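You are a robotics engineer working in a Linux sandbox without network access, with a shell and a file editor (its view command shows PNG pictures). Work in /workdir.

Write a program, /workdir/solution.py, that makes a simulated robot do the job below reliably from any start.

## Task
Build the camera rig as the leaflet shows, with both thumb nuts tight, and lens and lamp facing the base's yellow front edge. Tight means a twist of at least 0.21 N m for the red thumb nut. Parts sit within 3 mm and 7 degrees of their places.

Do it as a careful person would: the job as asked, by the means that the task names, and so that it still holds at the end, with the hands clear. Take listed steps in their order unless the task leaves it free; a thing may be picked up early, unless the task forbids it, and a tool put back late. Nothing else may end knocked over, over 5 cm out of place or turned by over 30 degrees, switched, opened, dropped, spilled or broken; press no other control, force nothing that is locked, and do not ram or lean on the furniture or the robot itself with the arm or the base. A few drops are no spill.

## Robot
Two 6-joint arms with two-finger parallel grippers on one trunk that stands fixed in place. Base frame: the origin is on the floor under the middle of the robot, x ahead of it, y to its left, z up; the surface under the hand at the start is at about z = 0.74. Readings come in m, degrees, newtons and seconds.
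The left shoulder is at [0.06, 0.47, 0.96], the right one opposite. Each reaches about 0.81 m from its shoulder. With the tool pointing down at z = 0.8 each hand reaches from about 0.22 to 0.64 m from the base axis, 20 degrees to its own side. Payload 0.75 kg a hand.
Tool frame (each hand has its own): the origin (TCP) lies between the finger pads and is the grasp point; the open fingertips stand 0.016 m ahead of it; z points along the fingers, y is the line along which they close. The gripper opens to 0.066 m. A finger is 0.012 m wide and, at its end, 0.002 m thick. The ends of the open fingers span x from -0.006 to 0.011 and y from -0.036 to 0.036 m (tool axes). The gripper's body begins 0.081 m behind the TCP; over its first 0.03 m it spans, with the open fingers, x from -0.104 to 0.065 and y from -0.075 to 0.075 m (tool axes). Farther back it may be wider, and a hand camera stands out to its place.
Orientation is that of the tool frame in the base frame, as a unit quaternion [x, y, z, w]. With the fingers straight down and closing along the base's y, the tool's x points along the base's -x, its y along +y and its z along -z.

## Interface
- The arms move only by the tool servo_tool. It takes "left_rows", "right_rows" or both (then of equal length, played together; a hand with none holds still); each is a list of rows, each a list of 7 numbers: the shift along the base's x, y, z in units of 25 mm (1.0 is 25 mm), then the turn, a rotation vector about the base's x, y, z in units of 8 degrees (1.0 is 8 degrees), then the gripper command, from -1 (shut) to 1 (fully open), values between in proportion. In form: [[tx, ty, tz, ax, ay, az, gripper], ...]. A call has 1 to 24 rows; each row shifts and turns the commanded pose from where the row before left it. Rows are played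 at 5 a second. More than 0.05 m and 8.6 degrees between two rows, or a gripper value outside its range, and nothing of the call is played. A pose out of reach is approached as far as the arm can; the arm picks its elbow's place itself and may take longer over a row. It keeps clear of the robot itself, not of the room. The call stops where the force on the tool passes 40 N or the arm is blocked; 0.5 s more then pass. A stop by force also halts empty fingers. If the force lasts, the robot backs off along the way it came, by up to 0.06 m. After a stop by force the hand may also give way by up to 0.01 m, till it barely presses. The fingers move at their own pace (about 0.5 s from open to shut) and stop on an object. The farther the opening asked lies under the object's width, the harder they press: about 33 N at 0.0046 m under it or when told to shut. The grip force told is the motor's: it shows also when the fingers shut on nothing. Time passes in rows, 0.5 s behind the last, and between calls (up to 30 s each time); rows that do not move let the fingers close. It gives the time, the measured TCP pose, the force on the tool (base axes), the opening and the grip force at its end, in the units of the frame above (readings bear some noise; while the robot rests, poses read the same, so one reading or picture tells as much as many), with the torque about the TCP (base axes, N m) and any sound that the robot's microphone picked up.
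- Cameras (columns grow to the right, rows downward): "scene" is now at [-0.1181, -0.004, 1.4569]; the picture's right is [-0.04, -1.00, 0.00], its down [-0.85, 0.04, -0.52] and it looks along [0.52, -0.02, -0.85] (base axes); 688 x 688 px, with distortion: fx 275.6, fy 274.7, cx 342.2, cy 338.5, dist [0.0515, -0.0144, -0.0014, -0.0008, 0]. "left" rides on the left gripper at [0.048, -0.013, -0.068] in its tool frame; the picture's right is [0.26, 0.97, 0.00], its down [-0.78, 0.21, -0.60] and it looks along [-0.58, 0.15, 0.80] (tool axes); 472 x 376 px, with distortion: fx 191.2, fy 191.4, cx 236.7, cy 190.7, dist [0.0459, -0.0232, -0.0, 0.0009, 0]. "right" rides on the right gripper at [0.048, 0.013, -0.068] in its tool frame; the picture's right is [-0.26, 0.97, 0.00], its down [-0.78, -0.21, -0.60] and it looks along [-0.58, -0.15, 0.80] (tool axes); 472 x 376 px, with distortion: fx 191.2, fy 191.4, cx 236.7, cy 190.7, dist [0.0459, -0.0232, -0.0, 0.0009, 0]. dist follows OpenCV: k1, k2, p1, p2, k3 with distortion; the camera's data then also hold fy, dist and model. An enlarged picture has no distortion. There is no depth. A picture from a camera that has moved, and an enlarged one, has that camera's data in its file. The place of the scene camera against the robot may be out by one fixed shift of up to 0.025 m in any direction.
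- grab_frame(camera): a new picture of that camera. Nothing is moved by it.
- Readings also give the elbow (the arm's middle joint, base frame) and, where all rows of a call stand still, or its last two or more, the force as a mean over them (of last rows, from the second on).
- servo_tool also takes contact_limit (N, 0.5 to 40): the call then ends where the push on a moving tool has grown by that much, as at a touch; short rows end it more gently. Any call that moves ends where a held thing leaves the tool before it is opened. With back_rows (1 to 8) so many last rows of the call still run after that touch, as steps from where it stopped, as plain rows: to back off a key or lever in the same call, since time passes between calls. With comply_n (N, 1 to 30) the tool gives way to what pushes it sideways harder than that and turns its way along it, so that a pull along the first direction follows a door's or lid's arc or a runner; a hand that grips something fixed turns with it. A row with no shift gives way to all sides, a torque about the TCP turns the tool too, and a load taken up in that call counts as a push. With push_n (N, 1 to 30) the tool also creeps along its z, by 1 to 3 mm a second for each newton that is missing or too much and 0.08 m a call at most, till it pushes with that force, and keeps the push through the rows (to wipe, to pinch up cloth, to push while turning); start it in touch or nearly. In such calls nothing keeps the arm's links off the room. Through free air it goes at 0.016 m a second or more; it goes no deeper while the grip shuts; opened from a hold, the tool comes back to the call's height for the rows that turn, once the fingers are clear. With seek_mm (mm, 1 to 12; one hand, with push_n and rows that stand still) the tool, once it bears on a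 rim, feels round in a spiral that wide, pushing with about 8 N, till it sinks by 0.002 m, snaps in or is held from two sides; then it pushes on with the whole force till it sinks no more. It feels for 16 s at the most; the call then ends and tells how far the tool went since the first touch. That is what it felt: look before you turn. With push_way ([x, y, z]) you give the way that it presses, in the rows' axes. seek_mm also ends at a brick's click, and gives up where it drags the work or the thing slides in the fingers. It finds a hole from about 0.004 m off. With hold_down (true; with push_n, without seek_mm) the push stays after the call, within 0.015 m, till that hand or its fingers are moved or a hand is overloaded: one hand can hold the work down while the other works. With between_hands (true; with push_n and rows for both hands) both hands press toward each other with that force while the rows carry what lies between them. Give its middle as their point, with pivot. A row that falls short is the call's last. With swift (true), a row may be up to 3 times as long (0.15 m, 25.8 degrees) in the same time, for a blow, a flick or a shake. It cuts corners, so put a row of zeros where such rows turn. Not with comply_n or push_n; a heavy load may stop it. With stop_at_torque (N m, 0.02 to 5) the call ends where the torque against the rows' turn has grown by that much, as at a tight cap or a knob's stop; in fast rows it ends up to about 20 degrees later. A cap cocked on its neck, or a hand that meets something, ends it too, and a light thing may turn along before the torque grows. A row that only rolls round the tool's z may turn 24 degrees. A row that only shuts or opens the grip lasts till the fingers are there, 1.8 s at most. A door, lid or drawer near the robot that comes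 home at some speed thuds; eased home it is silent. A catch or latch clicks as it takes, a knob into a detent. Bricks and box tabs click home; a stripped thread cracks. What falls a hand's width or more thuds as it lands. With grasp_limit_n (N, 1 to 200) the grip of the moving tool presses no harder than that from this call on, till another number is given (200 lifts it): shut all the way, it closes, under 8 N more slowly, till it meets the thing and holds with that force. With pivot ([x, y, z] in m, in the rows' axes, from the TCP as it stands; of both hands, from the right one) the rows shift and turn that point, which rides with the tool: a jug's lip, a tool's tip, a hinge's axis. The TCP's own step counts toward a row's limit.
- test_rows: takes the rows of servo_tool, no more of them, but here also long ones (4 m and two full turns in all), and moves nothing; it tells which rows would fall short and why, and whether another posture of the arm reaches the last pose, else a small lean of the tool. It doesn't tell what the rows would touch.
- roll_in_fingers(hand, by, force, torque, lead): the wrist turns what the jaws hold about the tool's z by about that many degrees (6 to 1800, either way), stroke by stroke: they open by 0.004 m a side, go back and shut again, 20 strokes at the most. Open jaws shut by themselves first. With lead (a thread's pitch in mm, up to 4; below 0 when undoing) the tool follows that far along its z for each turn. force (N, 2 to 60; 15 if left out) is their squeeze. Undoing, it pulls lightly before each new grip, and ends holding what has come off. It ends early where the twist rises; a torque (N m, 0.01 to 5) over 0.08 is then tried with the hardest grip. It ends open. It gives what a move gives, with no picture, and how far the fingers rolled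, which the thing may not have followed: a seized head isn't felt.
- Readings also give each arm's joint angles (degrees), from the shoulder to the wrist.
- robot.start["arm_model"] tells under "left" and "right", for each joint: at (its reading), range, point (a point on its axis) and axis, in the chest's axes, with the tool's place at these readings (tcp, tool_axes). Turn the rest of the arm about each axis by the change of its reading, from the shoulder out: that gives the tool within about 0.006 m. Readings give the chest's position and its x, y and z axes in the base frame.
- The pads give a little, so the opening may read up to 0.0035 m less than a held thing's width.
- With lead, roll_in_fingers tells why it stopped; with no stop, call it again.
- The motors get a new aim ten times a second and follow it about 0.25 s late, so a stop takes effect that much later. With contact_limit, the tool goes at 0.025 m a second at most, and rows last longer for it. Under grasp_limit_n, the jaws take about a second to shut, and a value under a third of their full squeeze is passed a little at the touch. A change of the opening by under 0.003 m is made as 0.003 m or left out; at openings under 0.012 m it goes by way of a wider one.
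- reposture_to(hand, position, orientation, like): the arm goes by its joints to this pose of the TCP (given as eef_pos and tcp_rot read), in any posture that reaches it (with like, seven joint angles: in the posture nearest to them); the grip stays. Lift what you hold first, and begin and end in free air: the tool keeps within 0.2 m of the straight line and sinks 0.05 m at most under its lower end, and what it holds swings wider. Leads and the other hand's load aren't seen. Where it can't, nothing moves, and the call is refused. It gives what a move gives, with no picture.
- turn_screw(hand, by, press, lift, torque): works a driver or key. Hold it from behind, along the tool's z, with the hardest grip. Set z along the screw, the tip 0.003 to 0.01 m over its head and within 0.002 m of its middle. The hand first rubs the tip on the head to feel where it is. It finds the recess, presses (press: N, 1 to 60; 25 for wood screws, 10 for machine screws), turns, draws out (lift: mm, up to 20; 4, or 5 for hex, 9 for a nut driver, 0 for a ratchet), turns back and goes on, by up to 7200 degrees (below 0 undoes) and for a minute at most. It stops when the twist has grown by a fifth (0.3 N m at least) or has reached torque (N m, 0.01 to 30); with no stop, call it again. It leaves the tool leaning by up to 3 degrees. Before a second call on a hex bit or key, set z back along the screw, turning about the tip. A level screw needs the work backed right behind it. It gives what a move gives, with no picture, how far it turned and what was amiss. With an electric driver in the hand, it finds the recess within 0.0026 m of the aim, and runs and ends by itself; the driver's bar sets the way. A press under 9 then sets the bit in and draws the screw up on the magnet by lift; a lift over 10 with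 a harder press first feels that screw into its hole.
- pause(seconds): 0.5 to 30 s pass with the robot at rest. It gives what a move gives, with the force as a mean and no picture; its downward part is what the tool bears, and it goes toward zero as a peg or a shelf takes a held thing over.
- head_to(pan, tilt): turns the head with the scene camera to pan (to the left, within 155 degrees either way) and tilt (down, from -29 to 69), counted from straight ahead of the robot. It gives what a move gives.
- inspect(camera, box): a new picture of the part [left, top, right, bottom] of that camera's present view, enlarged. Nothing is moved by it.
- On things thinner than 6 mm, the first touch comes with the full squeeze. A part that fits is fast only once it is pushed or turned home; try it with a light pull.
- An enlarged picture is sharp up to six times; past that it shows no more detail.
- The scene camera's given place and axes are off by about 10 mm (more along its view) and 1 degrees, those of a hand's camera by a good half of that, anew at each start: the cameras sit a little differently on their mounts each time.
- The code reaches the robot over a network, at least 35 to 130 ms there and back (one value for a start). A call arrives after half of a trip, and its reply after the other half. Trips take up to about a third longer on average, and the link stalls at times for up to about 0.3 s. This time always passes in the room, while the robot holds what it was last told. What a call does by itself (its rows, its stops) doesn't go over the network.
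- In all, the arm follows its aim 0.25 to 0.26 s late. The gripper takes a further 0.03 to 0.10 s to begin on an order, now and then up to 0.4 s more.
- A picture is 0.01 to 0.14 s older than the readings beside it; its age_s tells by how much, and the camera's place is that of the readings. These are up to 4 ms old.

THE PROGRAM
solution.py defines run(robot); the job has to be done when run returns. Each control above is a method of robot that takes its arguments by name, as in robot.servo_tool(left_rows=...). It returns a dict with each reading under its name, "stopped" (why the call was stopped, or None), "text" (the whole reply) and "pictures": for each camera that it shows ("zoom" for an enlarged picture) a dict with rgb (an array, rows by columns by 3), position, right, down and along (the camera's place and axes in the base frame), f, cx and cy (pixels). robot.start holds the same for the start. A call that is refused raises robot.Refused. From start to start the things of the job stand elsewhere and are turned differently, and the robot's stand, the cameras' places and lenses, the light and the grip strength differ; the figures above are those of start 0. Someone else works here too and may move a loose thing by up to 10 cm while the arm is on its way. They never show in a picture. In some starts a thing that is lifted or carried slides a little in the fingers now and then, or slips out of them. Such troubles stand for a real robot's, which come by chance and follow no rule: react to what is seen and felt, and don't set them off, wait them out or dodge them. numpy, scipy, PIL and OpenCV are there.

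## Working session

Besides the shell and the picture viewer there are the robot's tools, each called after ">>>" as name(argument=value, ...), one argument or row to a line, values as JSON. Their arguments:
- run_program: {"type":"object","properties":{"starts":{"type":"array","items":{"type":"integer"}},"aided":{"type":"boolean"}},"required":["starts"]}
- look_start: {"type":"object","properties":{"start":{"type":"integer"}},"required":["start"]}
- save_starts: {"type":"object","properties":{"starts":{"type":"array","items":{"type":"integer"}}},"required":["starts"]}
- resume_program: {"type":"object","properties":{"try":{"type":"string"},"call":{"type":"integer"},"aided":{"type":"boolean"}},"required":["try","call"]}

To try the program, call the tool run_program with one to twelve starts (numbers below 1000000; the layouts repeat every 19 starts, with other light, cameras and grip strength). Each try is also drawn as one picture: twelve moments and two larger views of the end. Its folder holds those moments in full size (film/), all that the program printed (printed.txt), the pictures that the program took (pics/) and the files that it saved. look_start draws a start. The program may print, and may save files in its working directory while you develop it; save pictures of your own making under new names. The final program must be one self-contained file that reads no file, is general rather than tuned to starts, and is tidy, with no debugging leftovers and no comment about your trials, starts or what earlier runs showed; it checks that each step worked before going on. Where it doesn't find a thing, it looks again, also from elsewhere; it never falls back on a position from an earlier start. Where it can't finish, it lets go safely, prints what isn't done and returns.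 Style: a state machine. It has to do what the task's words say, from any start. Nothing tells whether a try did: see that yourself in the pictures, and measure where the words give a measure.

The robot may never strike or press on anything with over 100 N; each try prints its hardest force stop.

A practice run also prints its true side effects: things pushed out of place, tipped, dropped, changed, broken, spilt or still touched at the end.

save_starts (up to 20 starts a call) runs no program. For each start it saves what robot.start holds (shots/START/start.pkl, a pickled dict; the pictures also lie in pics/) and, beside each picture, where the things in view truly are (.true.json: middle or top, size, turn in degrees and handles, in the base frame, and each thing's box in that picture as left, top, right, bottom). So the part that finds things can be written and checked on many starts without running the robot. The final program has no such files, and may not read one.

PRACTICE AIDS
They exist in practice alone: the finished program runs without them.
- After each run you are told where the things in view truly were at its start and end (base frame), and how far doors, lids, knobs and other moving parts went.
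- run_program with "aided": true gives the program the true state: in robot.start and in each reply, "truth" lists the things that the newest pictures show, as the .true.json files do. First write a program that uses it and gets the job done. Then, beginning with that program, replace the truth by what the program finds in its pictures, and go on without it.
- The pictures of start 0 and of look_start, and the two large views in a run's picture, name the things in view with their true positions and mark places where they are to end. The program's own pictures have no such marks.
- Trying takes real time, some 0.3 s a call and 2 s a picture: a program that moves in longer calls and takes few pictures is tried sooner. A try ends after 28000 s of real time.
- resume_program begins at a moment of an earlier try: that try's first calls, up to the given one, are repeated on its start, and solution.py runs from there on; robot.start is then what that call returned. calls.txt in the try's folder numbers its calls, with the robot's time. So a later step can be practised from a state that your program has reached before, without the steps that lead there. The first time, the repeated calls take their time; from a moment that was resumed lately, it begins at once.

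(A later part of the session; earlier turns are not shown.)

```bash
cd /workdir && cat src/00_head.py src/10_shapes.py src/20_parts.py
```

```text
"""Builds the camera rig of the leaflet with two soft arms.

The program keeps a model of the table and fits it to the cameras' pictures by the parts' edges.
Each part is found, gripped, lined up over its seat by sight, set in and checked. A state machine
(class Job) takes the leaflet's steps in order and goes back to looking whenever a check fails.
"""
import collections
import functools
import itertools

import cv2
import numpy as np
from numpy.lib.stride_tricks import sliding_window_view
from scipy.spatial import ConvexHull
from scipy.spatial.transform import Rotation

cv2.setNumThreads(1)

MM = 0.001
DEG = np.pi / 180
TABLE_Z = 0.74
UP = np.array([0.0, 0.0, 1.0])
SIDES = ("left", "right")


# ---------------------------------------------------------------- poses

def rot_about(axis, angle):
    i, j = (axis + 1) % 3, (axis + 2) % 3
    R = np.zeros(np.shape(angle) + (3, 3))
    R[..., axis, axis] = 1
    R[..., i, i] = R[..., j, j] = np.cos(angle)
    R[..., j, i] = np.sin(angle)
    R[..., i, j] = -R[..., j, i]
    return R


rot_x, rot_y, rot_z = (functools.partial(rot_about, axis) for axis in range(3))


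def rot_exp(w):
    return cv2.Rodrigues(np.asarray(w, float))[0]


def rot_log(R):
    return Rotation.from_matrix(R).as_rotvec()


def pose(p=(0, 0, 0), R=np.eye(3)):
    """A 4 x 4 pose, or a stack of them."""
    T = np.zeros(np.broadcast_shapes(np.shape(p)[:-1], R.shape[:-2]) + (4, 4))
    T[..., :3, 3], T[..., :3, :3], T[..., 3, 3] = p, R, 1
    return T


inv = np.linalg.inv


def carry(T, points):
    return np.asarray(points) @ T[:3, :3].T + T[:3, 3]


def shifted(T, by):
    return pose(T[..., :3, 3] + by, T[..., :3, :3])


def nudged(T, d):
    """T shifted by d[:3] and turned about its own origin by d[3:], both in the outer axes."""
    return pose(T[:3, 3] + d[:3], rot_exp(d[3:]) @ T[:3, :3])


def difference(T, origin):
    """The d for which nudged(origin, d) is T."""
    return np.r_[T[:3, 3] - origin[:3, 3], rot_log(T[:3, :3] @ origin[:3, :3].T)]


def norm(v):
    return np.sqrt(np.sum(np.square(v), axis=-1))


def unit(v):
    v = np.asarray(v, float)
    return v / (norm(v)[..., None] + 1e-12)


def dot(a, b):
    return np.sum(a * b, axis=-1)


def wrap(a):
    return (a + np.pi) % (2 * np.pi) - np.pi


def angle_between(a, b):
    return np.arccos(np.clip(dot(unit(a), unit(b)), -1, 1))


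def turn_onto(a, b):
    """The smallest rotation that takes direction a to direction b."""
    axis = np.cross(unit(a), unit(b))
    if norm(axis) < 1e-9:
        axis = np.cross(a, [0.6, 0.8, 0.1])
    return rot_exp(unit(axis) * angle_between(a, b))


# ---------------------------------------------------------------- shapes

UNKNOWN, WOOD, GREY, SLATE, BLACK, METAL, BLUE, RED, GREEN, YELLOW, AMBER, WHITE, LEDS = range(13)
PAINT = np.array([(120, 120, 120), (190, 170, 135), (160, 170, 185), (65, 70, 80), (48, 48, 52),
                  (150, 152, 158), (55, 105, 200), (200, 45, 50), (65, 150, 95), (210, 185, 20),
                  (205, 135, 35), (215, 215, 212), (175, 170, 140)], float)


def rectangle(width, depth):
    return np.array([[1, 1], [-1, 1], [-1, -1], [1, -1]]) * [width / 2, depth / 2]


def circle(diameter, corners=24):
    a = (np.arange(corners) + 0.5) * 2 * np.pi / corners
    return np.c_[np.cos(a), np.sin(a)] * diameter / (1 + np.cos(np.pi / corners))


class Piece:
    """A stack of outlines, given in mm: a convex block, or a hollow with its mouth on top."""

    def __init__(self, levels, paint, at=(0, 0, 0), R=None, rounded=0.0, hollow=False, through=False):
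        rings = np.array([np.c_[outline, np.full(len(outline), z)] for z, outline in levels], float)
        R = np.eye(3) if R is None else R
        self.rings = (rings @ R.T + at) * MM
        self.axis, self.paint, self.rounded = R[:, 2], paint, rounded * MM
        self.hollow, self.through = hollow, through
        ahead = np.roll(self.rings, -1, axis=1)
        self.sides = unit(np.cross(ahead[1:] - self.rings[:-1], self.rings[1:] - ahead[:-1]))

    def planes(self):
        """Outward normals and offsets of the faces; a hollow leaves out its chamfer."""
        count = 1 if self.hollow else len(self.sides)
        normals = np.r_[self.sides[:count].reshape(-1, 3), [-self.axis, self.axis]]
        offsets = (self.rings[:count + 1].reshape(-1, 3) @ normals.T).max(axis=0)
        if self.hollow:
            offsets[:-2] += 0.5 * MM
            offsets[-2:] = offsets[-2] + MM * self.through, self.rings[-1, 0] @ self.axis + MM
        return np.c_[normals, offsets]

    def edges(self):
        """Rows of: both ends, both faces' normals, rounding, paint, and whether the edge is a groove."""
        sides = -self.sides if self.hollow else self.sides
        floor = self.hollow and not self.through
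        n = self.rings.shape[1]
        faces = np.r_[np.tile(self.axis if floor else -self.axis, (1, n, 1)), sides, np.tile(self.axis, (1, n, 1))]
        groove = np.zeros(self.rings.shape[:2] + (1,))
        groove[0] = floor
        around = np.dstack([self.rings, np.roll(self.rings, -1, axis=1), faces[:-1], faces[1:], groove])
        upright = np.dstack([self.rings[:-1], self.rings[1:], np.roll(sides, 1, axis=1), sides,
                             np.full(sides.shape[:2], self.hollow)])
        rows = np.r_[around.reshape(-1, 13), upright.reshape(-1, 13)]
        return np.c_[rows[:, :12], np.full(len(rows), self.rounded), np.full(len(rows), self.paint), rows[:, 12]]


def block(size, at, paint, rounded=0.0, R=None):
    outline = rectangle(*size[:2])
    return Piece([(0, outline), (size[2], outline)], paint, at, R, rounded)


def rod(profile, at, paint, R=None, corners=24, rounded=0.0):
    return Piece([(z, circle(d, corners)) for z, d in profile], paint, at, R, rounded)


def socket(size, depth, chamfer, at, paint, through=False, R=None):
    """A hole under the point at; size is a diameter or a width and a depth."""
    def outline(more):
        return circle(size + more, 20) if np.isscalar(size) else rectangle(size[0] + more, size[1] + more)
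    levels = [(-depth, outline(0)), (-chamfer, outline(0)), (0, outline(2 * chamfer))]
    return Piece(levels, paint, at, R, hollow=True, through=through)


class Shape:
    """Convex blocks less some hollows."""

    def __init__(self, *pieces):
        blocks = [p for p in pieces if not p.hollow]
        planes = [p.planes() for p in blocks + [p for p in pieces if p.hollow]]
        self.blocks = blocks
        self.planes = np.concatenate(planes).astype(np.float32)
        self.first = np.cumsum([0] + [len(p) for p in planes[:-1]])
        self.paints = np.array([p.paint for p in blocks])
        self.edges = np.concatenate([p.edges() for p in pieces])
        self.corners = np.concatenate([p.rings.reshape(-1, 3) for p in blocks])
        self.low, self.high = self.corners.min(axis=0), self.corners.max(axis=0)
        self.centre = (self.low + self.high) / 2
        self.radius = norm(self.corners - self.centre).max()

    def cast(self, origin, rays):
        """How far each ray goes till it meets the shape, and the paint that it meets."""
        slope = self.planes[:, :3] @ rays.T.astype(np.float32)
        slope[np.abs(slope) < 1e-7] = 1e-7
        t = (self.planes[:, 3] - self.planes[:, :3] @ origin.astype(np.float32))[:, None] / slope
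        enter = np.maximum.reduceat(np.where(slope < 0, t, -9), self.first)
        leave = np.minimum.reduceat(np.where(slope > 0, t, 9), self.first)
        n = len(self.paints)
        hit = enter[:n]
        for begin, end in zip(enter[n:], leave[n:]):
            hit = np.where((begin <= hit) & (hit <= end), end, hit)
        hit = np.where((hit < leave[:n]) & (hit > 0), hit, np.inf)
        return hit.min(axis=0), self.paints[hit.argmin(axis=0)]

    def distance(self, points):
        """A lower bound of each point's distance from the shape, below zero inside it."""
        outside = np.maximum.reduceat(self.planes[:, :3] @ points.T - self.planes[:, 3:], self.first)
        n = len(self.paints)
        solid = outside[:n].min(axis=0)
        return np.maximum(solid, -outside[n:].min(axis=0)) if len(outside) > n else solid

    def skin(self, spacing):
        """Points spread over the blocks' surfaces."""
        points = []
        for piece in self.blocks:
            rings = piece.rings[:, ::max(1, piece.rings.shape[1] // 8)]
            ends = [np.broadcast_to(ring.mean(axis=0), (1,) + ring.shape) for ring in (rings[0], rings[-1])]
            rings = np.r_[ends[0], rings, ends[1]]
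            ahead = np.roll(rings, -1, axis=1)
            for a, b, c, d in zip(*(r.reshape(-1, 3) for r in (rings[:-1], ahead[:-1], rings[1:], ahead[1:]))):
                u = np.linspace(0, 1, int(max(norm(b - a), norm(d - c)) / spacing) + 2)[:, None, None]
                v = np.linspace(0, 1, int(norm(c - a) / spacing) + 2)[:, None]
                points.append(((a + (b - a) * u) * (1 - v) + (c + (d - c) * u) * v).reshape(-1, 3))
        points = np.concatenate(points)
        return points[np.unique(np.round(points / (0.6 * spacing)), axis=0, return_index=True)[1]]


class Body:
    """A shape at a place, which is given in its parent's frame or else in the room's."""

    def __init__(self, name, shape=None, local=None, parent=None):
        self.name, self.shape, self.parent = name, shape, parent
        self.local = np.eye(4) if local is None else local

    @property
    def pose(self):
        return self.local if self.parent is None else self.parent.pose @ self.local

    @property
    def centre(self):
        return carry(self.pose, self.shape.centre)

    def put(self, T, parent=None):
        self.parent = parent
        self.local = T if parent is None else inv(parent.pose) @ T

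    def lineage(self):
        return [self] + (self.parent.lineage() if self.parent else [])


def cast(bodies, origin, rays):
    """For each ray: the distance to the first body that it meets, the paint there and that body's index."""
    far, paint, which = np.full(len(rays), np.inf), np.full(len(rays), UNKNOWN), np.full(len(rays), -1)
    for index, body in enumerate(bodies):
        T = body.pose
        to = carry(T, body.shape.centre) - origin
        along = rays @ to
        near = np.flatnonzero((to @ to - along ** 2 < body.shape.radius ** 2) & (along > -body.shape.radius))
        if len(near):
            t, met = body.shape.cast((origin - T[:3, 3]) @ T[:3, :3], rays[near] @ T[:3, :3])
            closer = t < far[near]
            near = near[closer]
            far[near], paint[near], which[near] = t[closer], met[closer], index
    return far, paint, which


# ---------------------------------------------------------------- the kit

class Kind:
    """A sort of part. Its origin is at its foot, x runs along its width and its front faces -y.

    turns tells in how many headings it looks the same, flips whether it also does so upside down.
    Each grip is (axis, width, point, cost): the fingers close along that axis on that point, in mm.
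    sunk is how deep it stands in a tray that has a hole for it.
    """

    def __init__(self, name, paint, shape, turns=1, flips=False, grips=(), sunk=0):
        self.name, self.paint, self.shape, self.grips, self.sunk = name, paint, shape, grips, sunk * MM
        self.turns, self.large = turns, paint in (SLATE, GREY)
        self.round = turns > 4
        twins = pose(R=rot_z(np.arange(turns) * 2 * np.pi / turns))
        flip = pose((0, 0, shape.high[2]), rot_x(np.pi))
        self.twins = np.r_[twins, twins @ flip] if flips else twins
        self.skin = shape.skin(max(5 * MM, shape.radius / 14))

    def apart(self, T, other):
        """How far the part's corners lie from where they would in the other pose, at the most."""
        corners = self.shape.corners
        twins = other @ self.twins
        return norm(corners @ np.swapaxes(twins[:, :3, :3], 1, 2) + twins[:, None, :3, 3] - carry(T, corners)).max(axis=1).min()

    def rests(self):
        """The poses in which it may lie on a level floor: with the turn after which each repeats, and the lean that tips it."""
        corners, weight = self.shape.corners, self.skin.mean(axis=0)
        faces = ConvexHull(corners).equations
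        rests, ups = [], []
        for up in -faces[np.argsort(faces[:, :3] @ weight + faces[:, 3])[::-1], :3]:
            R = turn_onto(up, UP)
            turned = (corners - weight) @ R.T
            feet = turned[turned[:, 2] < turned[:, 2].min() + 0.3 * MM, :2]
            same = self.twins[:, :3, :3] @ up
            margin = (feet @ circle(2, 16).T).max(axis=0).min()
            if margin > 0.3 * MM and all(angle_between(same, other).min() > 14 * DEG for other in ups):
                ups.append(up)
                lift = -(corners @ R.T)[:, 2].min()
                rests.append((pose(np.r_[-(R @ self.shape.centre)[:2], lift], R), 2 * np.pi / np.sum(same @ up > 0.999),
                              np.arctan2(margin, -turned[:, 2].min())))
        return rests


def lamp_shape():
    rails = [block((3.4, 8.2, 47.7), (s * 27.3, -8.9, 20), BLACK, 0.4) for s in (-1, 1)]
    lips = [block((7, 2.5, 47.7), (s * 25.5, -11.75, 20), BLACK, 0.4) for s in (-1, 1)]
    return Shape(block((12, 12, 12), (0, 0, 0), METAL, 0.7), block((22, 20, 8), (0, 0, 12), BLACK, 1),
                 block((58.2, 16, 50), (0, 3.2, 20), BLACK, 2.1), block((58, 8.2, 4), (0, -8.9, 20), BLACK, 0.4),
                 block((42, 0.2, 42), (0, -4.9, 24.7), LEDS), *rails, *lips)


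def windscreen_shape():
    bow = np.radians([0, 25, 47, 68, 90])
    profile = [(3.7 * (1 - np.cos(a)), 32 - 7.4 * (1 - np.sin(a))) for a in bow]
    profile += [(42 - 12 * (1 - np.cos(a)), 32 - 24 * (1 - np.sin(a))) for a in bow[::-1]]
    return Shape(rod(profile, (0, 0, 0), YELLOW, corners=24), socket(17, 28, 1, (0, 0, 0), YELLOW, R=rot_x(np.pi)))


X, Y, Z = range(3)
POST_HOLES = [(-62, 30, 30), (62, 30, 30)]
BAR_HOLES = [(-114, 0, 14), (0, 0, 14), (114, 0, 14)]

BASE = Kind("base", SLATE, Shape(
    block((230, 130, 30), (0, 0, 0), SLATE, 2.5), block((200, 5.2, 0.2), (0, -59.3, 30), YELLOW),
    socket((71.2, 39.4), 9, 1.7, (0, -32.2, 30), SLATE), *[socket((21.2, 21.2), 20, 1.5, at, SLATE) for at in POST_HOLES]),
    grips=[(Y, 13.4, (x, -58.3, z), z - 26.5) for x in (-20, 0, 20) for z in (26.5, 27.5)]
    + [(axis, width, (s * x, y, z), (z - 24) / 3) for axis, width, x, y in ((Y, 24.5, 62, 52.7), (X, 42.5, 93.7, 30))
       for s in (-1, 1) for z in (24, 27)])
TRAY = Kind("tray", GREY, Shape(block((230, 270, 20), (0, 0, 0), GREY)), 2)
BATTERY = Kind("battery", GREEN, Shape(block((70, 38, 24), (0, 0, 0), GREEN, 2.2)), 2, True,
               [(Y, 38, (0, 0, 17.5), 0), (Y, 38, (0, 0, 19.5), 0.5), (Z, 24, (0, 10, 12), 2)])
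POST = Kind("post", METAL, Shape(
    block((20, 20, 85), (0, 0, 0), METAL, 0.9), rod([(85, 7.8), (108, 7.8), (109, 6)], (0, 0, 0), METAL, corners=16)), 4, False,
    [(Y, 20, (0, 0, 66), 0), (Y, 20, (0, 0, 50), 0.5)], 16)
BAR = Kind("bar", BLUE, Shape(
    block((260, 28, 14), (0, 0, 0), BLUE, 0.5), *[socket((13, 13), 14, 0.2, at, BLUE, True) for at in BAR_HOLES],
    *[socket(9.3, 14, 0.2, (x, 0, 14), BLUE, True) for x in (-62, 62)]), 2, True,
    [(Y, 28, (0, 0, 8), 0), (Z, 14, (0, 5, 7), 2)])
NUT = Kind("nut", RED, Shape(
    rod([(0, 18.5), (5, 18.5)], (0, 0, 0), RED), rod([(5, 27.8), (13.7, 27.8), (15, 25.5)], (0, 0, 0), RED, corners=8),
    socket(8.5, 15, 0.1, (0, 0, 15), RED, True)), 8, False,
    [(Y, 26.4, (2.5, 0, 7.5), 0)])
LAMP = Kind("lamp", BLACK, lamp_shape(), 1, False,
            [(X, 58, (0, 3, 55), 0.3), (Y, 16, (0, 3.2, 58), 0), (X, 58, (0, 3, 38), 0.8)], 12)
CRADLE = Kind("cradle", BLACK, Shape(
    block((12, 12, 12), (0, 0, 0), METAL, 0.7), block((24, 22, 12), (0, 0, 12), BLACK, 1.2),
    block((66, 38, 14), (0, 0, 24), BLACK, 0.6), socket((57.2, 29.2), 9, 1.2, (0, 0, 38), BLACK)), 2, False,
    [(Y, 38, (0, 0, 31), 0), (Y, 4.4, (0, 16.8, 35), 1.5), (Z, 14, (0, 17, 31), 1.5), (Z, 14, (26, 17, 31), 2)]
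    + [(X, 4.3, (30.85, y, 35), 0.8) for y in (-7, 0, 7)] + [(X, 24, (0, 7, 15), 0.8), (Y, 22, (0, 0, 16), 1), (X, 12, (0, 0, 6), 1.5)], 12)
MIC = Kind("microphone", BLACK, Shape(
    rod([(0, 10.5), (0.75, 12), (12, 12)], (0, 0, 0), METAL, corners=16), rod([(12, 22), (52, 22)], (0, 0, 0), BLACK),
    rod([(52, 16), (77, 16), (79, 12)], (0, 0, 0), METAL, corners=16)), 24, False,
    [(Y, 22, (0, 0, 42), 0), (Y, 22, (0, 0, 30), 0.3)], 12)
FILTER = Kind("filter", AMBER, Shape(block((50, 4, 62), (0, 0, 0), AMBER, 1)), 2, True,
              [(Y, 4, (0, 0, 56), 0), (X, 50, (0, 0, 53), 1)], 16)
CAMERA = Kind("camera", WHITE, Shape(
    block((56, 28, 45), (0, 0, 0), WHITE, 1.3), rod([(0, 26), (8.3, 26)], (8, -14, 28), BLACK, rot_x(np.pi / 2)),
    rod([(0, 8), (1.6, 8)], (-16, 0, 45), RED, corners=16)), 1, False,
    [(X, 56, (0, 0, 30), 0), (Y, 28, (-18, 0, 33), 0.5), (Z, 45, (5, 0, 22.5), 2)])
WINDSCREEN = Kind("windscreen", YELLOW, windscreen_shape(), 24, False, [(Y, 32, (0, 0, 24), 0)])
```

```bash
cd /workdir && cat src/30_vision.py
```

```text
# ---------------------------------------------------------------- pictures and edge fitting

def paint_steps():
    """The change of log colour that is sure to show between two paints; shading may hide the rest."""
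    f = np.log(PAINT + 15)
    step = f[:, None] - f[None]
    light = step.mean(axis=2, keepdims=True)
    doubt = np.where((np.arange(len(f))[:, None] == METAL) | (np.arange(len(f)) == METAL), 0.75, 0.5)[..., None]
    step = step - light + np.sign(light) * np.maximum(np.abs(light) - doubt, 0)
    step[UNKNOWN] = step[:, UNKNOWN] = 0
    return step * (norm(step) > 0.2)[..., None]


PAINT_STEP = paint_steps()
HUES = {BLUE: (218, 18, 0.4), RED: (358, 14, 0.3), GREEN: (141, 25, 0.25), YELLOW: (52, 9, 0.5), AMBER: (35, 9, 0.55)}


def ramp(x, low, high):
    return np.clip((x - low) / (high - low), 0, 1)


class View:
    """A picture without distortion, and the camera body that took it."""

    def __init__(self, camera, rgb, f, cx, cy):
        self.camera, self.rgb, self.f, self.middle = camera, rgb, f, np.array([cx, cy])
        self.size = np.array(rgb.shape[1::-1])
        self.image = cv2.GaussianBlur(rgb.astype(np.float32), (0, 0), 0.7)
        self._maps = {}

    def reduced(self, times):
        if times <= 1:
            return self
        if ("reduced", times) not in self._maps:
            w, h = self.size // times
            small = cv2.resize(self.rgb[:h * times, :w * times], (w, h), interpolation=cv2.INTER_AREA)
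            self._maps["reduced", times] = View(self.camera, small, self.f / times, *((self.middle + 0.5) / times - 0.5))
        return self._maps["reduced", times]

    def project(self, points):
        T = self.camera.pose
        local = (points - T[:3, 3]) @ T[:3, :3]
        return local[..., :2] / np.maximum(local[..., 2:], 1e-4) * self.f + self.middle, local[..., 2]

    def rays(self, pixels):
        pixels = np.atleast_2d(pixels)
        return unit(np.c_[(pixels - self.middle) / self.f, np.ones(len(pixels))]) @ self.camera.pose[:3, :3].T

    def on_level(self, pixels, z):
        origin, rays = self.camera.pose[:3, 3], self.rays(pixels)
        return origin + rays * ((z - origin[2]) / np.minimum(rays[:, 2], -1e-3))[:, None]

    def holds(self, pixels, margin=0):
        return np.all((pixels >= margin) & (pixels <= self.size - 1 - margin), axis=-1)

    def likeness(self, paint):
        """For each pixel, from 0 to 1, how much it looks like this paint."""
        if "hsv" not in self._maps:
            self._maps["hsv"] = cv2.split(cv2.cvtColor(self.image, cv2.COLOR_RGB2HSV))
        if paint not in self._maps:
            hue, saturation, value = self._maps["hsv"]
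            light = value / max(np.percentile(value[::4, ::4], 85), 130)
            if paint in HUES:
                middle, width, least = HUES[paint]
                like = (ramp(np.abs((hue - middle + 180) % 360 - 180), 1.4 * width, 0.8 * width)
                        * ramp(saturation, least - 0.08, least + 0.08) * ramp(light, 0.15, 0.28))
            elif paint in (BLACK, SLATE):
                like = ramp(light, 0.62, 0.42) * ramp(saturation * light, 0.2, 0.12)
            elif paint == WOOD:
                like = (ramp(np.abs(hue - 36), 28, 18) * ramp(saturation, 0.08, 0.16)
                        * ramp(saturation, 0.62, 0.52) * ramp(light, 0.35, 0.5))
            elif paint == WHITE:
                like = ramp(saturation, 0.22, 0.12) * ramp(light, 0.45, 0.9)
            elif paint == LEDS:
                like = ramp(light, 0.35, 0.55)
            else:
                like = (1 - self.likeness(WOOD)) * ramp(saturation, 0.38, 0.28) * ramp(light, 0.3, 0.5)
            self._maps[paint] = like.astype(np.float32)
        return self._maps[paint]

    def ridges(self):
        """Eight maps of edge strength, one for each direction of the edge's normal."""
        if "ridges" not in self._maps:
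            logs = np.log(self.image + 15)
            gx, gy = (cv2.Sobel(logs, cv2.CV_32F, *order, scale=0.125) for order in ((1, 0), (0, 1)))
            xx, xy, yy = dot(gx, gx), dot(gx, gy), dot(gy, gy)
            maps = []
            for a in np.arange(8) * np.pi / 4:
                energy = np.maximum((xx - yy) * np.float32(np.cos(a)) + xy * np.float32(2 * np.sin(a)) - 0.3 * (xx + yy), 0)
                maps.append(cv2.GaussianBlur(energy / (energy + 0.003), (0, 0), 0.7))
            self._maps["ridges"] = np.array(maps)
        return self._maps["ridges"]


class Outline:
    """Points on those edges of some bodies that a view should show."""

    def __init__(self, view, bodies, scene, spacing=6.0, most=400):
        origin = view.camera.pose[:3, 3]
        rows = np.concatenate([self._edge_points(view, body, index, spacing, most) for index, body in enumerate(bodies)])
        to = rows[:, 9:12] - origin
        far, behind, _ = cast(scene, origin, unit(to))
        seen = far > norm(to) - 2.5 * MM
        rows, behind = rows[seen], behind[seen]
        self.view, self.bodies = view, bodies
        self.points, self.paint, self.owner = rows[:, :3], rows[:, 12].astype(int), rows[:, 13].astype(int)
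        self.rim, self.source = rows[:, 14] > 0, rows[:, 15:]
        self.behind = np.where(self.rim, behind, self.paint)
        self.pixels, self.depth = view.project(self.points)
        along = unit(view.project(self.points + rows[:, 3:6] * 1e-4)[0] - self.pixels)
        self.normals = along[:, ::-1] * [1, -1]
        outward = view.project(self.points + rows[:, 6:9] * 1e-4)[0] - self.pixels
        self.normals[dot(self.normals, outward) < 0] *= -1
        self.facing = np.c_[self.normals, -dot(self.normals, self.pixels - view.middle) / view.f] @ view.camera.pose[:3, :3].T

    @staticmethod
    def _edge_points(view, body, index, spacing, most):
        T = body.pose
        eye = carry(inv(T), view.camera.pose[:3, 3])
        edges = body.shape.edges
        sight = eye - edges[:, :3]
        front, other = dot(sight, edges[:, 6:9]) > 0, dot(sight, edges[:, 9:12]) > 0
        sharp = dot(edges[:, 6:9], edges[:, 9:12]) < 0.87
        rim = (front != other) & (edges[:, 14] == 0)
        chosen = np.flatnonzero(rim | (front & other & sharp))
        along = edges[chosen, 3:6] - edges[chosen, :3]
        sight = sight[chosen] - along / 2
        ends = np.r_[0, np.cumsum(norm(np.cross(along, unit(sight))) * view.f / np.maximum(norm(sight), 0.04))]
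        marks = np.arange(spacing / 2, ends[-1], spacing)
        k = np.searchsorted(ends, marks) - 1
        share = (marks - ends[k]) / (ends[k + 1] - ends[k])
        points = edges[chosen[k], :3] + along[k] * share[:, None]
        pixels, depth = view.project(carry(T, points))
        keep = np.flatnonzero(view.holds(pixels, 3) & (depth > 0.02))
        if len(keep) > most:
            keep = keep[np.linspace(0, len(keep) - 1, most).astype(int)]
        k, points, share = k[keep], points[keep], share[keep]
        rows, rim, along = edges[chosen[k]], rim[chosen[k]], unit(along[k])
        between = rows[:, 6:9] + rows[:, 9:12]
        outward = unit(np.cross(along, eye - points))
        outward = np.where(rim[:, None], outward * np.sign(dot(outward, between))[:, None], unit(between))
        core = points - rows[:, 12:13] * between / (1 + dot(rows[:, 6:9], rows[:, 9:12]))[:, None]
        R = T[:3, :3].T
        return np.c_[carry(T, core + rows[:, 12:13] * outward), along @ R, outward @ R,
                     carry(T, points + 0.5 * MM * outward), rows[:, 13], np.full(len(k), index), rim, chosen[k], share]

    def match(self, reach, keep=4):
        """Looks along each point's normal for the picture's best edges: their offsets and their worth."""
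        count = len(self.points)
        self.step = PAINT_STEP[self.behind, self.paint]
        self.offsets, self.worth = np.zeros((count, keep)), np.zeros((count, keep))
        if count == 0:
            return self
        s = np.arange(-reach - 3, reach + 4)
        along = self.normals[:, ::-1] * [1, -1]
        line = self.pixels[:, None] + s[:, None] * self.normals[:, None]
        strips = [cv2.remap(self.view.image, (line + side * along[:, None]).astype(np.float32), None,
                            cv2.INTER_LINEAR, borderMode=cv2.BORDER_REPLICATE) for side in (-2.0, 0.0, 2.0)]
        profile = sum(strips) / 3
        slope = (profile[:, 3:-1] - profile[:, 1:-3]) / 2
        skew = (strips[2] - strips[0])[:, 2:-2] / 4
        strength = norm(slope)
        middle = strength[:, 1:-1]
        peak = (middle >= strength[:, :-2]) & (middle > strength[:, 2:])
        level = (profile[:, 1:-5] + profile[:, 5:-1]) / 2 + 15
        change = slope[:, 1:-1] / level
        contrast = np.maximum(norm(change) - norm(skew[:, 1:-1] / level), 0)
        expected = norm(self.step)[:, None]
        worth = peak * contrast ** 2 / (contrast ** 2 + (0.035 + 0.05 * expected) ** 2)
        worth *= np.where(expected > 0, ramp(dot(unit(change), unit(self.step)[:, None]), -0.35, 0.35), 1)
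        best = np.argsort(-worth * np.exp(-0.5 * (s[3:-3] / reach) ** 2), axis=1)[:, :keep]
        before, top, after = (np.take_along_axis(strength, best + k, axis=1) for k in range(3))
        fine = np.clip((after - before) / (2 * (2 * top - before - after) + 1e-6), -0.5, 0.5)
        self.offsets, self.worth = best - reach + fine, np.take_along_axis(worth, best, axis=1)
        return self

    def jacobian(self, free):
        """How far each point moves along its normal, in pixels, as the free bodies shift and turn."""
        view, pull = self.view, self.facing * (self.view.f / self.depth)[:, None]
        J = np.zeros((len(pull), 6 * len(free)))
        for k, body in enumerate(free):
            sign = np.array([body in b.lineage() for b in self.bodies], float)[self.owner] - (body in view.camera.lineage())
            if sign.any():
                R = np.eye(3) if body.parent is None else body.parent.pose[:3, :3]
                J[:, 6 * k:6 * k + 6] = np.c_[pull @ R, np.cross(self.points - body.pose[:3, 3], pull) @ R] * sign[:, None]
        return J

    def agreement(self, width=1.3):
        """For each point, from 0 to 1, how well the picture has an edge there."""
        width = np.hypot(width, 0.25 * MM * self.view.f / self.depth)[:, None]
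        return (self.worth * np.exp(-0.5 * (self.offsets / width) ** 2)).max(axis=1, initial=0)

    def evidence(self, body):
        """Two sums over the directions that a body's edges fix: of the edges that the picture bears out, and of all."""
        weight = np.where(norm(self.step) > 0, 1.0, np.where(self.rim & (self.paint != self.behind), 0.6, 0.2))
        weight *= self.owner == self.bodies.index(body)
        facing = unit(self.facing)
        return np.array([facing.T @ (facing * share[:, None]) for share in (weight * self.agreement(), weight)])


def support(outlines, body):
    """The share of a body's edges that the pictures bear out."""
    borne, expected = sum((o.evidence(body) for o in outlines if body in o.bodies), np.zeros((2, 3, 3)))
    return np.trace(borne) / (np.trace(expected) + 1e-6)


def firmness(outlines, body):
    """As support, for the direction in which it is least: a body that lies off along its length has little of it."""
    borne, expected = sum((o.evidence(body) for o in outlines if body in o.bodies), np.array([1.2, 2])[:, None, None] * np.eye(3))
    return np.linalg.eigvals(np.linalg.solve(expected, borne)).real.min()


class Prior:
    """Where a body is expected in its parent's frame, and by how much (mm, degrees) that may be out."""

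    def __init__(self, body, shift=0.0, turn=0.0, at=None, covariance=None):
        self.body, self.at = body, body.local.copy() if at is None else at
        spread = np.r_[np.broadcast_to(shift, 3) * MM, np.broadcast_to(turn, 3) * DEG]
        self.weight = np.linalg.inv(np.diag(spread ** 2) if covariance is None else covariance)


class Fit:
    """Moves the priors' bodies till their edges and those of the other shown bodies lie on the pictures' edges.

    A shot is (view, bodies to fit, all bodies in the way); a stage is (reduction of the pictures, reach of the search in pixels).
    """

    def __init__(self, shots, priors, stages=((2, 8), (1, 6), (1, 3)), most=400):
        self.free = [prior.body for prior in priors]
        weight = np.zeros((6 * len(priors),) * 2)
        for k, prior in enumerate(priors):
            weight[6 * k:6 * k + 6, 6 * k:6 * k + 6] = prior.weight
        for reduction, reach in stages:
            outlines = [Outline(view.reduced(reduction), bodies, scene, 5.0, most).match(reach) for view, bodies, scene in shots]
            astray = np.concatenate([difference(prior.body.local, prior.at) for prior in priors])
            move = self._solve(outlines, weight, astray, reach)
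            for body, d in zip(self.free, move.reshape(-1, 6)):
                body.local = nudged(body.local, d)
        self.outlines = outlines
        for outline in outlines:
            outline.offsets = outline.offsets - (outline.jacobian(self.free) @ move)[:, None]

    def _solve(self, outlines, weight, astray, reach):
        J = np.concatenate([o.jacobian(self.free) for o in outlines])
        offsets = np.concatenate([o.offsets for o in outlines])
        worth = np.concatenate([o.worth for o in outlines])
        scale = np.concatenate([o.view.f / o.depth for o in outlines]) * MM
        trust = 1 / (1.2 ** 2 + (0.5 * scale) ** 2)
        move = np.zeros(len(astray))
        for width in np.geomspace(0.6 * reach, max(0.2 * reach, 0.8), 9):
            miss = offsets - (J @ move)[:, None]
            share = worth * np.exp(-0.5 * miss ** 2 / (width ** 2 + (0.15 * scale[:, None]) ** 2))
            share *= trust[:, None] / (share.sum(axis=1, keepdims=True) + 0.25)
            self.information = J.T @ (J * share.sum(axis=1)[:, None]) + weight
            move = move + np.linalg.solve(self.information, J.T @ (share * miss).sum(axis=1) - weight @ (astray + move))
        return move

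    def agreement(self):
        return np.concatenate([[0]] + [o.agreement() for o in self.outlines]).mean()

    def covariance(self, body):
        k = 6 * self.free.index(body)
        return np.linalg.inv(self.information)[k:k + 6, k:k + 6]


def slide_scores(outline, reach, roll=0.0):
    """How well an outline, rolled about its middle, suits the picture at each shift within reach."""
    view = outline.view
    turn = rot_z(roll)[:2, :2]
    middle = outline.pixels.mean(axis=0)
    pixels, normals = (outline.pixels - middle) @ turn.T + middle, outline.normals @ turn.T

    def windows(key, maps):
        if ("windows", key, reach) not in view._maps:
            padded = np.pad(maps, [(0, 0)] * (maps.ndim - 2) + [(reach, reach)] * 2)
            view._maps["windows", key, reach] = sliding_window_view(padded, (2 * reach + 1,) * 2, axis=(-2, -1))
        return view._maps["windows", key, reach]

    def spots(at):
        return tuple(np.clip(np.round(at), 0, view.size - 1).astype(int).T[::-1])

    clear = outline.rim & (outline.paint != outline.behind)
    weight = np.where(clear, 1, 0.35).astype(np.float32)
    direction = np.round(np.arctan2(normals[:, 1], normals[:, 0]) * 8 / np.pi).astype(int) % 8
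    scores = np.tensordot(weight, windows("ridges", view.ridges())[(direction,) + spots(pixels)], 1)
    for paint in np.unique(outline.paint[clear]):
        k = clear & (outline.paint == paint)
        like = windows(paint, view.likeness(paint))
        inside = like[spots(pixels[k] - 1.5 * normals[k])]
        scores += 0.7 * (inside * (1 - like[spots(pixels[k] + 1.5 * normals[k])])).sum(axis=0)
    return scores / (weight.sum() + 0.7 * clear.sum() + 2)


def best_slide(outline, reach, rolls=(0.0,)):
    """The best score, with its shift in pixels and its roll; near shifts are slightly preferred."""
    if len(outline.points) < 6:
        return 0.0, np.zeros(2), 0.0
    s = np.arange(-reach, reach + 1)
    favour = 1 - 0.1 * (s[:, None] ** 2 + s ** 2) / reach ** 2
    found = []
    for roll in rolls:
        scores = slide_scores(outline, reach, roll) * favour
        y, x = np.unravel_index(scores.argmax(), scores.shape)
        found.append((scores[y, x], np.array([s[x], s[y]], float), roll))
    return max(found, key=lambda f: f[0])


def aim_camera(view, bodies, scene, mover, reach, reduction=2):
    """Turns mover, which carries the view's camera, about that camera till the bodies lie on their pictures."""
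    small = view.reduced(reduction)
    outline = Outline(small, bodies, scene, 4.0, 250 // len(bodies) + 30)
    score, shift, roll = best_slide(outline, int(reach * small.f) + 2, np.array([0, -0.4, 0.4]) * reach)
    if score > 0:
        middle, eye = outline.pixels.mean(axis=0), view.camera.pose[:3, 3]
        wanted, seen = small.rays(middle)[0], small.rays(middle + shift)[0]
        R = rot_exp(-roll * wanted) @ turn_onto(seen, wanted)
        mover.put(pose(eye - R @ eye, R) @ mover.pose, mover.parent)
    return score
```

```bash
cd /workdir && cat src/40_arms.py src/45_cameras.py
```

```text
# ---------------------------------------------------------------- arms

UPPER_ARM, FOREARM, WRIST = np.array([0.06, 0, 0.3]), 0.3, 0.2
JOINT_LOW = np.array([-170, -95, 27, -165, 12, -170]) * DEG
JOINT_HIGH = np.array([170, 67, 165, 165, 122, 170]) * DEG
STIFFNESS = np.array([72, 240, 200, 55, 120, 20])
WIDEST = 0.066
PAD = np.array([2.5, 0, 11]) * MM


def finger_shapes(side):
    """A finger's pointed end and its root; side is 1 or -1 along the tool's y."""
    def level(z, back, front, inner, outer):
        outline = np.array([[front, outer], [back, outer], [back, inner], [front, inner]]) * [1, side]
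        return z, outline[::side]
    end = Piece([level(-33.4, -18.1, 18.2, 4.3, 22.9), level(15.5, -1.6, 8.7, 0, 0.6)], BLACK)
    root = Piece([level(-66, -19, 26, 7, 25), level(-58, -22, 29, 6.5, 25), level(-48, -21, 27, 5, 25),
                  level(-33, -18.5, 19, 3.8, 23.5)], BLACK)
    return Shape(end), Shape(root, block((32, 19, 16), (2, 16 * side, -82), BLACK))


FINGERS = {side: finger_shapes(side) for side in (-1, 1)}
PALM = Shape(block((48, 150, 30), (2, 0, -111), BLACK), block((64, 56, 110), (-4, 0, -222), BLACK),
             block((54, 48, 52), (-78, 0, -143), BLACK), block((30, 30, 25), (-42, 0, -135), BLACK),
             block((24, 30, 12), (36, 0, -90), BLACK))
HAND_CAMERA = Shape(block((18, 18, 20), (0, 0, -18), BLACK))
LINK = Shape(block((56, 60, 330), (0, 0, -15), BLACK))


def forward(q):
    """The tool's pose, from the shoulder, at these joint angles (one set, or a stack of them)."""
    q = np.moveaxis(np.asarray(q), -1, 0)
    upper = rot_z(q[0]) @ rot_y(q[1])
    fore = upper @ rot_y(q[2])
    R = fore @ rot_z(q[3]) @ rot_y(q[4]) @ rot_z(q[5])
    return pose(upper @ UPPER_ARM + FOREARM * fore[..., 2] + WRIST * R[..., 2], R)


def backward(T):
    """The joint angles for a pose from the shoulder; out of reach, the arm is stretched toward it."""
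    R = T[..., :3, :3]
    x, y, z = np.moveaxis(T[..., :3, 3] - WRIST * R[..., 2], -1, 0)
    upper, crook, out = norm(UPPER_ARM), np.arctan2(UPPER_ARM[0], UPPER_ARM[2]), np.hypot(x, y)
    bend = np.arccos(np.clip((out ** 2 + z ** 2 - upper ** 2 - FOREARM ** 2) / (2 * upper * FOREARM), -1, 1))
    pan = np.arctan2(y, x)
    lean = np.arctan2(out, z) - np.arctan2(FOREARM * np.sin(bend), upper + FOREARM * np.cos(bend)) - crook
    M = np.swapaxes(rot_z(pan) @ rot_y(lean + bend + crook), -1, -2) @ R
    return np.stack([pan, lean, bend + crook, np.arctan2(M[..., 1, 2], M[..., 0, 2]),
                     np.arccos(np.clip(M[..., 2, 2], -1, 1)), np.arctan2(M[..., 2, 1], -M[..., 2, 0])], axis=-1)


def jacobian(q):
    """How the tool shifts and turns with each joint."""
    T, moved = forward(q), forward(q + 1e-5 * np.eye(6))
    return np.c_[moved[:, :3, 3] - T[:3, 3], rot_log(moved[:, :3, :3] @ T[:3, :3].T)].T / 1e-5


def leeway(q):
    """How far the joint that is nearest to the end of its useful range is from it."""
    return np.minimum(q - JOINT_LOW, JOINT_HIGH - q).min(axis=-1)


def camera_pose(picture):
    u, _, v = np.linalg.svd(np.c_[picture["right"], picture["down"], picture["along"]])
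    return pose(picture["position"], u @ v)


class Lost(Exception):
    """A check has failed; the job goes back to looking."""


class Stopped(Lost):
    """The robot has ended a move by itself."""


class Arm:
    """One arm: it allows for the play of its joints and learns by sight where its hand truly is.

    q is what the motors read and aim is what they are told. error holds the joints' offsets, the
    shoulder's shift against the table, and a small rest that holds only near the present posture.
    """

    LOCAL_DOUBT = np.r_[[1.0 * MM] * 3, [0.3 * DEG] * 3]

    def __init__(self, robot, side):
        self.robot, self.side = robot, side
        self.shoulder = np.array(robot.start["arm_model"][side]["point"][1]) + robot.start["chest position"]
        self.hand = Body("hand", PALM)
        self.fingers = [Body("finger", FINGERS[s][0], parent=self.hand) for s in (-1, 1)]
        self.camera = Body(side, HAND_CAMERA, parent=self.hand)
        self.links = [Body("link", LINK), Body("link", LINK)]
        roots = [Body("root", FINGERS[s][1], parent=finger) for s, finger in zip((-1, 1), self.fingers)]
        self.bodies = [self.hand, self.camera] + self.fingers + roots + self.links
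        self.error = np.zeros(15)
        self.doubt = np.diag(np.r_[np.array([1.2, 0.6, 0.6, 2, 1.5, 2.5]) * DEG, 0.02, 0.02, 0.003, self.LOCAL_DOUBT] ** 2)
        self.lag = np.c_[np.zeros(6), [0.3, 0.5, 0.45, 0.1, 0.08, 0.2], [0, 1.8, 1.5, 0, 1.5, 0]] * DEG
        self.lag_doubt = np.tile(np.diag([0.1, 0.12, 1.5]) ** 2 * DEG ** 2, (6, 1, 1))
        self.q, self.opening, self.held = None, WIDEST, None
        self.read(robot.start)
        self.aim, self.aim_known = self.q.copy(), False
        self.mount = inv(shifted(forward(self.q), self.shoulder)) @ camera_pose(robot.start["pictures"][side])
        self.camera.local = self.mount

    # What is known of the arm

    def read(self, reply):
        self.angles = list(reply[self.side + "_joint angles"])
        q = np.delete(self.angles, 2) * DEG
        q *= [-1, 1, 1, -1, 1, -1] if self.side == "left" else 1
        if self.q is not None:
            keep = np.r_[np.ones(9), np.full(6, np.exp(-norm(q - self.q) / 0.8))]
            self.error *= keep
            self.doubt = self.doubt * np.outer(keep, keep) + np.diag((1 - keep ** 2) * np.r_[np.zeros(9), self.LOCAL_DOUBT] ** 2)
        self.q, self.width, self.torque = q, reply[self.side + "_width"], np.array(reply[self.side + "_wrist_torque"])
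        for side, finger in zip((-1, 1), self.fingers):
            finger.local = pose((0, side * self.width / 2, 0))
        R = Rotation.from_quat(reply[self.side + "_tcp_rot"]).as_matrix()
        self.read_pose(pose(reply[self.side + "_eef_pos"], R), 0.03 * DEG)

    def read_pose(self, T, doubt):
        """Sharpens the joint angles, which may be out by doubt, with a reading of the tool's pose."""
        scale = np.r_[[0.1 * MM] * 3, [0.04 * DEG] * 3]
        J = jacobian(self.q) / scale[:, None]
        miss = difference(shifted(T, -self.shoulder), forward(self.q)) / scale
        self.q = self.q + np.linalg.solve(J.T @ J + np.eye(6) / doubt ** 2, J.T @ miss)
        self.place_bodies()

    def place_bodies(self):
        self.hand.local = self.pose_at(self.q)
        q, shoulder = self.q + self.error[:6], self.shoulder + self.error[6:9]
        upper = rot_z(q[0]) @ rot_y(q[1])
        self.links[0].local = pose(shoulder, upper)
        self.links[1].local = pose(shoulder + upper @ UPPER_ARM, upper @ rot_y(q[2]))

    def pose_at(self, q):
        """Where the hand truly is when the motors read q."""
        T = forward(q + self.error[:6])
        return pose(T[..., :3, 3] + self.shoulder + self.error[6:9] + self.error[9:12], rot_exp(self.error[12:]) @ T[..., :3, :3])

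    def joints_for(self, T):
        p = T[..., :3, 3] - self.shoulder - self.error[6:9] - self.error[9:12]
        return backward(pose(p, rot_exp(-self.error[12:]) @ T[..., :3, :3])) - self.error[:6]

    def prior(self):
        self.doubt[9:, 9:] += np.diag((0.3 * self.LOCAL_DOUBT) ** 2)
        J = self._effect()
        return Prior(self.hand, covariance=J @ self.doubt @ J.T)

    def learn(self, covariance):
        """Takes in the pose that a fit has given the hand."""
        J, seen = self._effect(), self.hand.local
        before = J @ self.doubt @ J.T
        gain = self.doubt @ J.T @ np.linalg.inv(before)
        self.doubt = self.doubt - gain @ (before - covariance) @ gain.T
        for _ in range(3):
            self.error = self.error + gain @ difference(seen, self.pose_at(self.q))
        self.place_bodies()

    def _effect(self):
        return np.c_[jacobian(self.q + self.error[:6]), np.eye(6, 3), np.eye(6)]

    # Moving

    def drive(self, path, touching=False, **options):
        """Plays joint angles, one set for each row. A joint that has next to no way to go keeps its aim."""
        steps = np.diff(np.vstack([self.q, path]), axis=0)
        moving = np.abs(path - self.q).max(axis=0) > 0.04 * DEG
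        causes = np.array([self._lag_causes(q, step) for q, step in zip(path, steps)])
        aims = np.where(moving, path + dot(causes, self.lag), self.aim)
        if len(path) > 1:
            aims = np.vstack([np.where(moving, aims[0] - steps[0], self.aim), aims])
        self.play(np.vstack([aims, aims[-1]]), **options)
        self.lag_doubt[:, 0, 0] += (0.04 * DEG) ** 2 + (0.002 * norm(steps.sum(axis=0))) ** 2
        if not touching:
            spread = dot(self.lag_doubt, causes[-1][:, None])
            gain = spread * (moving / (dot(spread, causes[-1]) + (0.08 * DEG) ** 2))[:, None]
            self.lag += gain * (self.aim - self.q - dot(causes[-1], self.lag))[:, None]
            self.lag[:, 1] = np.clip(self.lag[:, 1], 0.03 * DEG, 1.5 * DEG)
            self.lag_doubt -= gain[:, :, None] * spread[:, None]

    @staticmethod
    def _lag_causes(q, step):
        """A joint rests behind its aim by a drift, by its play against the way it went, and by the hand's weight."""
        J = jacobian(q)
        lever = J[2] + np.cross(J[3:].T, forward(q)[:3, :3] @ [-0.02, 0, -0.11])[:, 2]
        return np.c_[np.ones(6), np.sign(step), lever]

    def play(self, aims, **options):
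        poses = forward(np.vstack([self.aim, aims]))
        rows = []
        for before, after in zip(poses, poses[1:]):
            step = difference(after, before)
            count = int(max(norm(step[:3]) / 0.048, norm(step[3:]) / (8.4 * DEG))) + 1
            rows += [np.r_[step[:3] / 0.025 / count, step[3:] / (8 * DEG) / count, self.opening / 0.033 - 1].tolist()] * count
        for first in range(0, len(rows), 24):
            reply = self.robot.servo_tool(**{self.side + "_rows": rows[first:first + 24]}, **options)
            self.read(reply)
            if reply["stopped"]:
                self.forget_aim()
                raise Stopped(f"the {self.side} arm was stopped: {reply['stopped']}")
        self.aim = aims[-1].copy()

    def forget_aim(self):
        """After a call that has moved the aim by itself."""
        self.aim, self.aim_known = self.q + dot(self._lag_causes(self.q, np.zeros(6)), self.lag), False
        self.lag_doubt[:, 0, 0] += (0.6 * DEG) ** 2

    def regain_aim(self):
        """Sets the aim outright, to the present posture; the hand must be in free air."""
        T = shifted(forward(self.q), self.shoulder)
        aim = self.q.copy()
        self.read(self.robot.reposture_to(hand=self.side, position=T[:3, 3].tolist(), like=self.angles,
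                                          orientation=Rotation.from_matrix(T[:3, :3]).as_quat().tolist()))
        self.aim, self.aim_known = aim, True
        self.lag[:, 0] = 0

    def swing(self, way):
        """Goes through these joint angles at a brisk pace, easing in and out."""
        way = np.vstack([self.q, way])
        poses = forward(way)
        steps = np.array([difference(b, a) for a, b in zip(poses, poses[1:])])
        rows = np.max([norm(steps[:, :3]) / 0.03, norm(steps[:, 3:]) / (6 * DEG), np.abs(np.diff(way, axis=0)).max(axis=1) / (7 * DEG)], axis=0)
        clock = np.r_[0, np.cumsum(rows + 1e-6)]
        count = int(clock[-1]) + 3
        speed = np.minimum(np.minimum(np.arange(1, count + 1), np.arange(count, 0, -1) - 0.5), 2.5)
        marks = clock[-1] * np.cumsum(speed) / speed.sum()
        self.drive(np.array([np.interp(marks, clock, joint) for joint in way.T]).T)

    def slide(self, goal, pace=0.012, **options):
        """Takes the hand along a straight line, by pace metres a row."""
        start = self.hand.pose
        step = difference(goal, start)
        count = int(max(norm(step[:3]), 0.15 * norm(step[3:])) / pace) + 1
        path = self.joints_for(np.array([nudged(start, step * (k + 1) / count) for k in range(count)]))
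        if leeway(path).min() < -9 * DEG or np.abs(np.diff(np.vstack([self.q, path]), axis=0)).max() > 40 * DEG:
            raise Lost(f"the {self.side} arm cannot reach there")
        self.drive(path, **options)

    def miss(self, goal, point):
        """How far a point of the hand's frame has to shift, and the hand to turn, to be at the goal."""
        return np.r_[carry(goal, point) - carry(self.hand.pose, point), difference(goal, self.hand.pose)[3:]]

    def settle(self, goal, point, tolerance, tries=4):
        """Brings the hand to the goal. The last bit is left to the wrist, whose steps are the finest."""
        for _ in range(tries):
            miss = self.miss(goal, point) / tolerance
            if np.abs(miss).max() < 1:
                return
            J = jacobian(self.q + self.error[:6])[:, 3:]
            J[:3] += np.cross(J[3:].T, self.hand.pose[:3, :3] @ point).T
            J /= tolerance[:, None]
            turn = np.linalg.lstsq(J, miss, rcond=None)[0]
            if np.abs(miss - J @ turn).max() < 0.8:
                self.drive((self.q + np.r_[0, 0, 0, turn])[None])
            else:
                self.slide(goal)

    def tow(self, goals):
        """Pulls a heavy thing through these poses of the hand, leading by as much as the arm trails.

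        The hand bears some of the weight, which eases the pull.
        """
        path, easing = self.joints_for(goals), self.joints_for(shifted(goals, 0.008 * UP))
        lead = self.aim - self.q
        for k in list(range(1, len(path), 2)) + [-1] * 4:
            if norm(self.hand.pose[:3, 3] - goals[-1, :3, 3]) < 5 * MM:
                break
            try:
                self.play(np.tile(easing[k] + lead, (2, 1)))
            except Stopped:
                return
            lead = np.clip(lead + 0.6 * (path[k] - self.q), -5 * DEG, 5 * DEG)

    def press(self, force, point):
        """Aims so that a point of the hand pushes straight down with this force; at zero, the arm is relaxed."""
        load = -force * np.r_[UP, np.cross(self.hand.pose[:3, :3] @ point, UP)]
        aim = self.q + dot(self._lag_causes(self.q, np.zeros(6)), self.lag) + load @ jacobian(self.q) / STIFFNESS
        self.play(np.linspace(self.aim, aim, 4)[[1, 2, 3, 3]])

    def roll(self, angle, **options):
        """Turns the last joint alone, to this angle."""
        count = int(abs(angle - self.aim[5]) / (8 * DEG)) + 1
        self.play(np.linspace(self.aim, np.r_[self.aim[:5], angle], count + 1)[1:], **options)

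    def set_fingers(self, opening, **options):
        self.opening = min(opening, WIDEST)
        self.play(np.tile(self.aim, (3, 1)), **options)


# ---------------------------------------------------------------- looking

class Cameras:
    """Takes pictures and hands them on as views without distortion."""

    def __init__(self, robot, arms):
        self.robot, self.arms = robot, arms
        self.head = Body("scene")
        self.lenses = {name: {k: v for k, v in picture.items() if k != "rgb"} for name, picture in robot.start["pictures"].items()}
        self.maps = {}
        for name, picture in robot.start["pictures"].items():
            lens = np.array([[picture["f"], 0, picture["cx"]], [0, picture.get("fy", picture["f"]), picture["cy"]], [0, 0, 1]])
            plain = np.array([[picture["f"], 0, picture["cx"]], [0, picture["f"], picture["cy"]], [0, 0, 1]])
            dist = np.array(picture.get("dist", np.zeros(5)), float)
            self.maps[name] = cv2.initUndistortRectifyMap(lens, dist, None, plain, picture["rgb"].shape[1::-1], cv2.CV_32FC2)[0]

    def aim_head(self):
        self.robot.head_to(pan=0, tilt=54)
        self.head.local = camera_pose(self.robot.grab_frame(camera="scene")["pictures"]["scene"])

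    def whole(self, camera):
        picture = self.robot.grab_frame(camera=camera.name)["pictures"][camera.name]
        rgb = cv2.remap(picture["rgb"], self.maps[camera.name], None, cv2.INTER_CUBIC, borderMode=cv2.BORDER_REPLICATE)
        return self._view(camera, picture, rgb)

    def close_up(self, camera, points):
        """An enlarged view that holds these points as far as the camera does."""
        lens, bent = self.lenses[camera.name], self.maps[camera.name]
        size = np.array(bent.shape[1::-1])
        local = carry(inv(camera.pose), points)
        pixels = local[:, :2] / np.maximum(local[:, 2:], 0.01) * lens["f"] + [lens["cx"], lens["cy"]]
        x, y = np.clip(pixels, 0, size - 1).astype(int).T
        low, high = bent[y, x].min(axis=0), bent[y, x].max(axis=0)
        half = size / 2 * np.clip(((high - low) / size).max(), 1 / 6, 1)
        middle = np.clip((low + high) / 2, half, size - half)
        box = np.r_[middle - half, middle + half].round().astype(int).tolist()
        picture = self.robot.inspect(camera=camera.name, box=box)["pictures"]["zoom"]
        return self._view(camera, picture, picture["rgb"])

    def _view(self, camera, picture, rgb):
        if camera.name in self.arms:
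            arm = self.arms[camera.name]
            arm.read_pose(camera_pose(picture) @ inv(arm.mount), 0.06 * DEG)
        return View(camera, rgb, picture["f"], picture["cx"], picture["cy"])

    def calibrate(self, arm):
        """Finds where the hand's camera sits against the fingers, from their outlines at three openings."""
        backdrop = Body("backdrop", Shape(block((4000, 4000, 10), (0, 0, 250), GREY)), parent=arm.hand)
        shots, scenes = [], []
        for opening in (0.018, 0.042, WIDEST):
            arm.set_fingers(opening)
            fingers = [Body("finger", FINGERS[s][0], pose((0, s * arm.width / 2, 0)), arm.hand) for s in (-1, 1)]
            roots = [Body("root", FINGERS[s][1], parent=finger) for s, finger in zip((-1, 1), fingers)]
            shots.append((self.whole(arm.camera), fingers, fingers + roots + [backdrop]))
        prior, found = Prior(arm.camera, 5, 0.4, arm.mount), []
        for start in itertools.product((-7 * MM, 0, 7 * MM), repeat=3):
            arm.camera.local = shifted(arm.mount, start)
            fit = Fit(shots, [prior], ((4, 5), (2, 4)), 40)
            found.append((fit.agreement(), arm.camera.local))
        arm.camera.local = max(found, key=lambda f: f[0])[1]
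        return Fit(shots, [prior], ((2, 4), (1, 4), (1, 3))).agreement()
```

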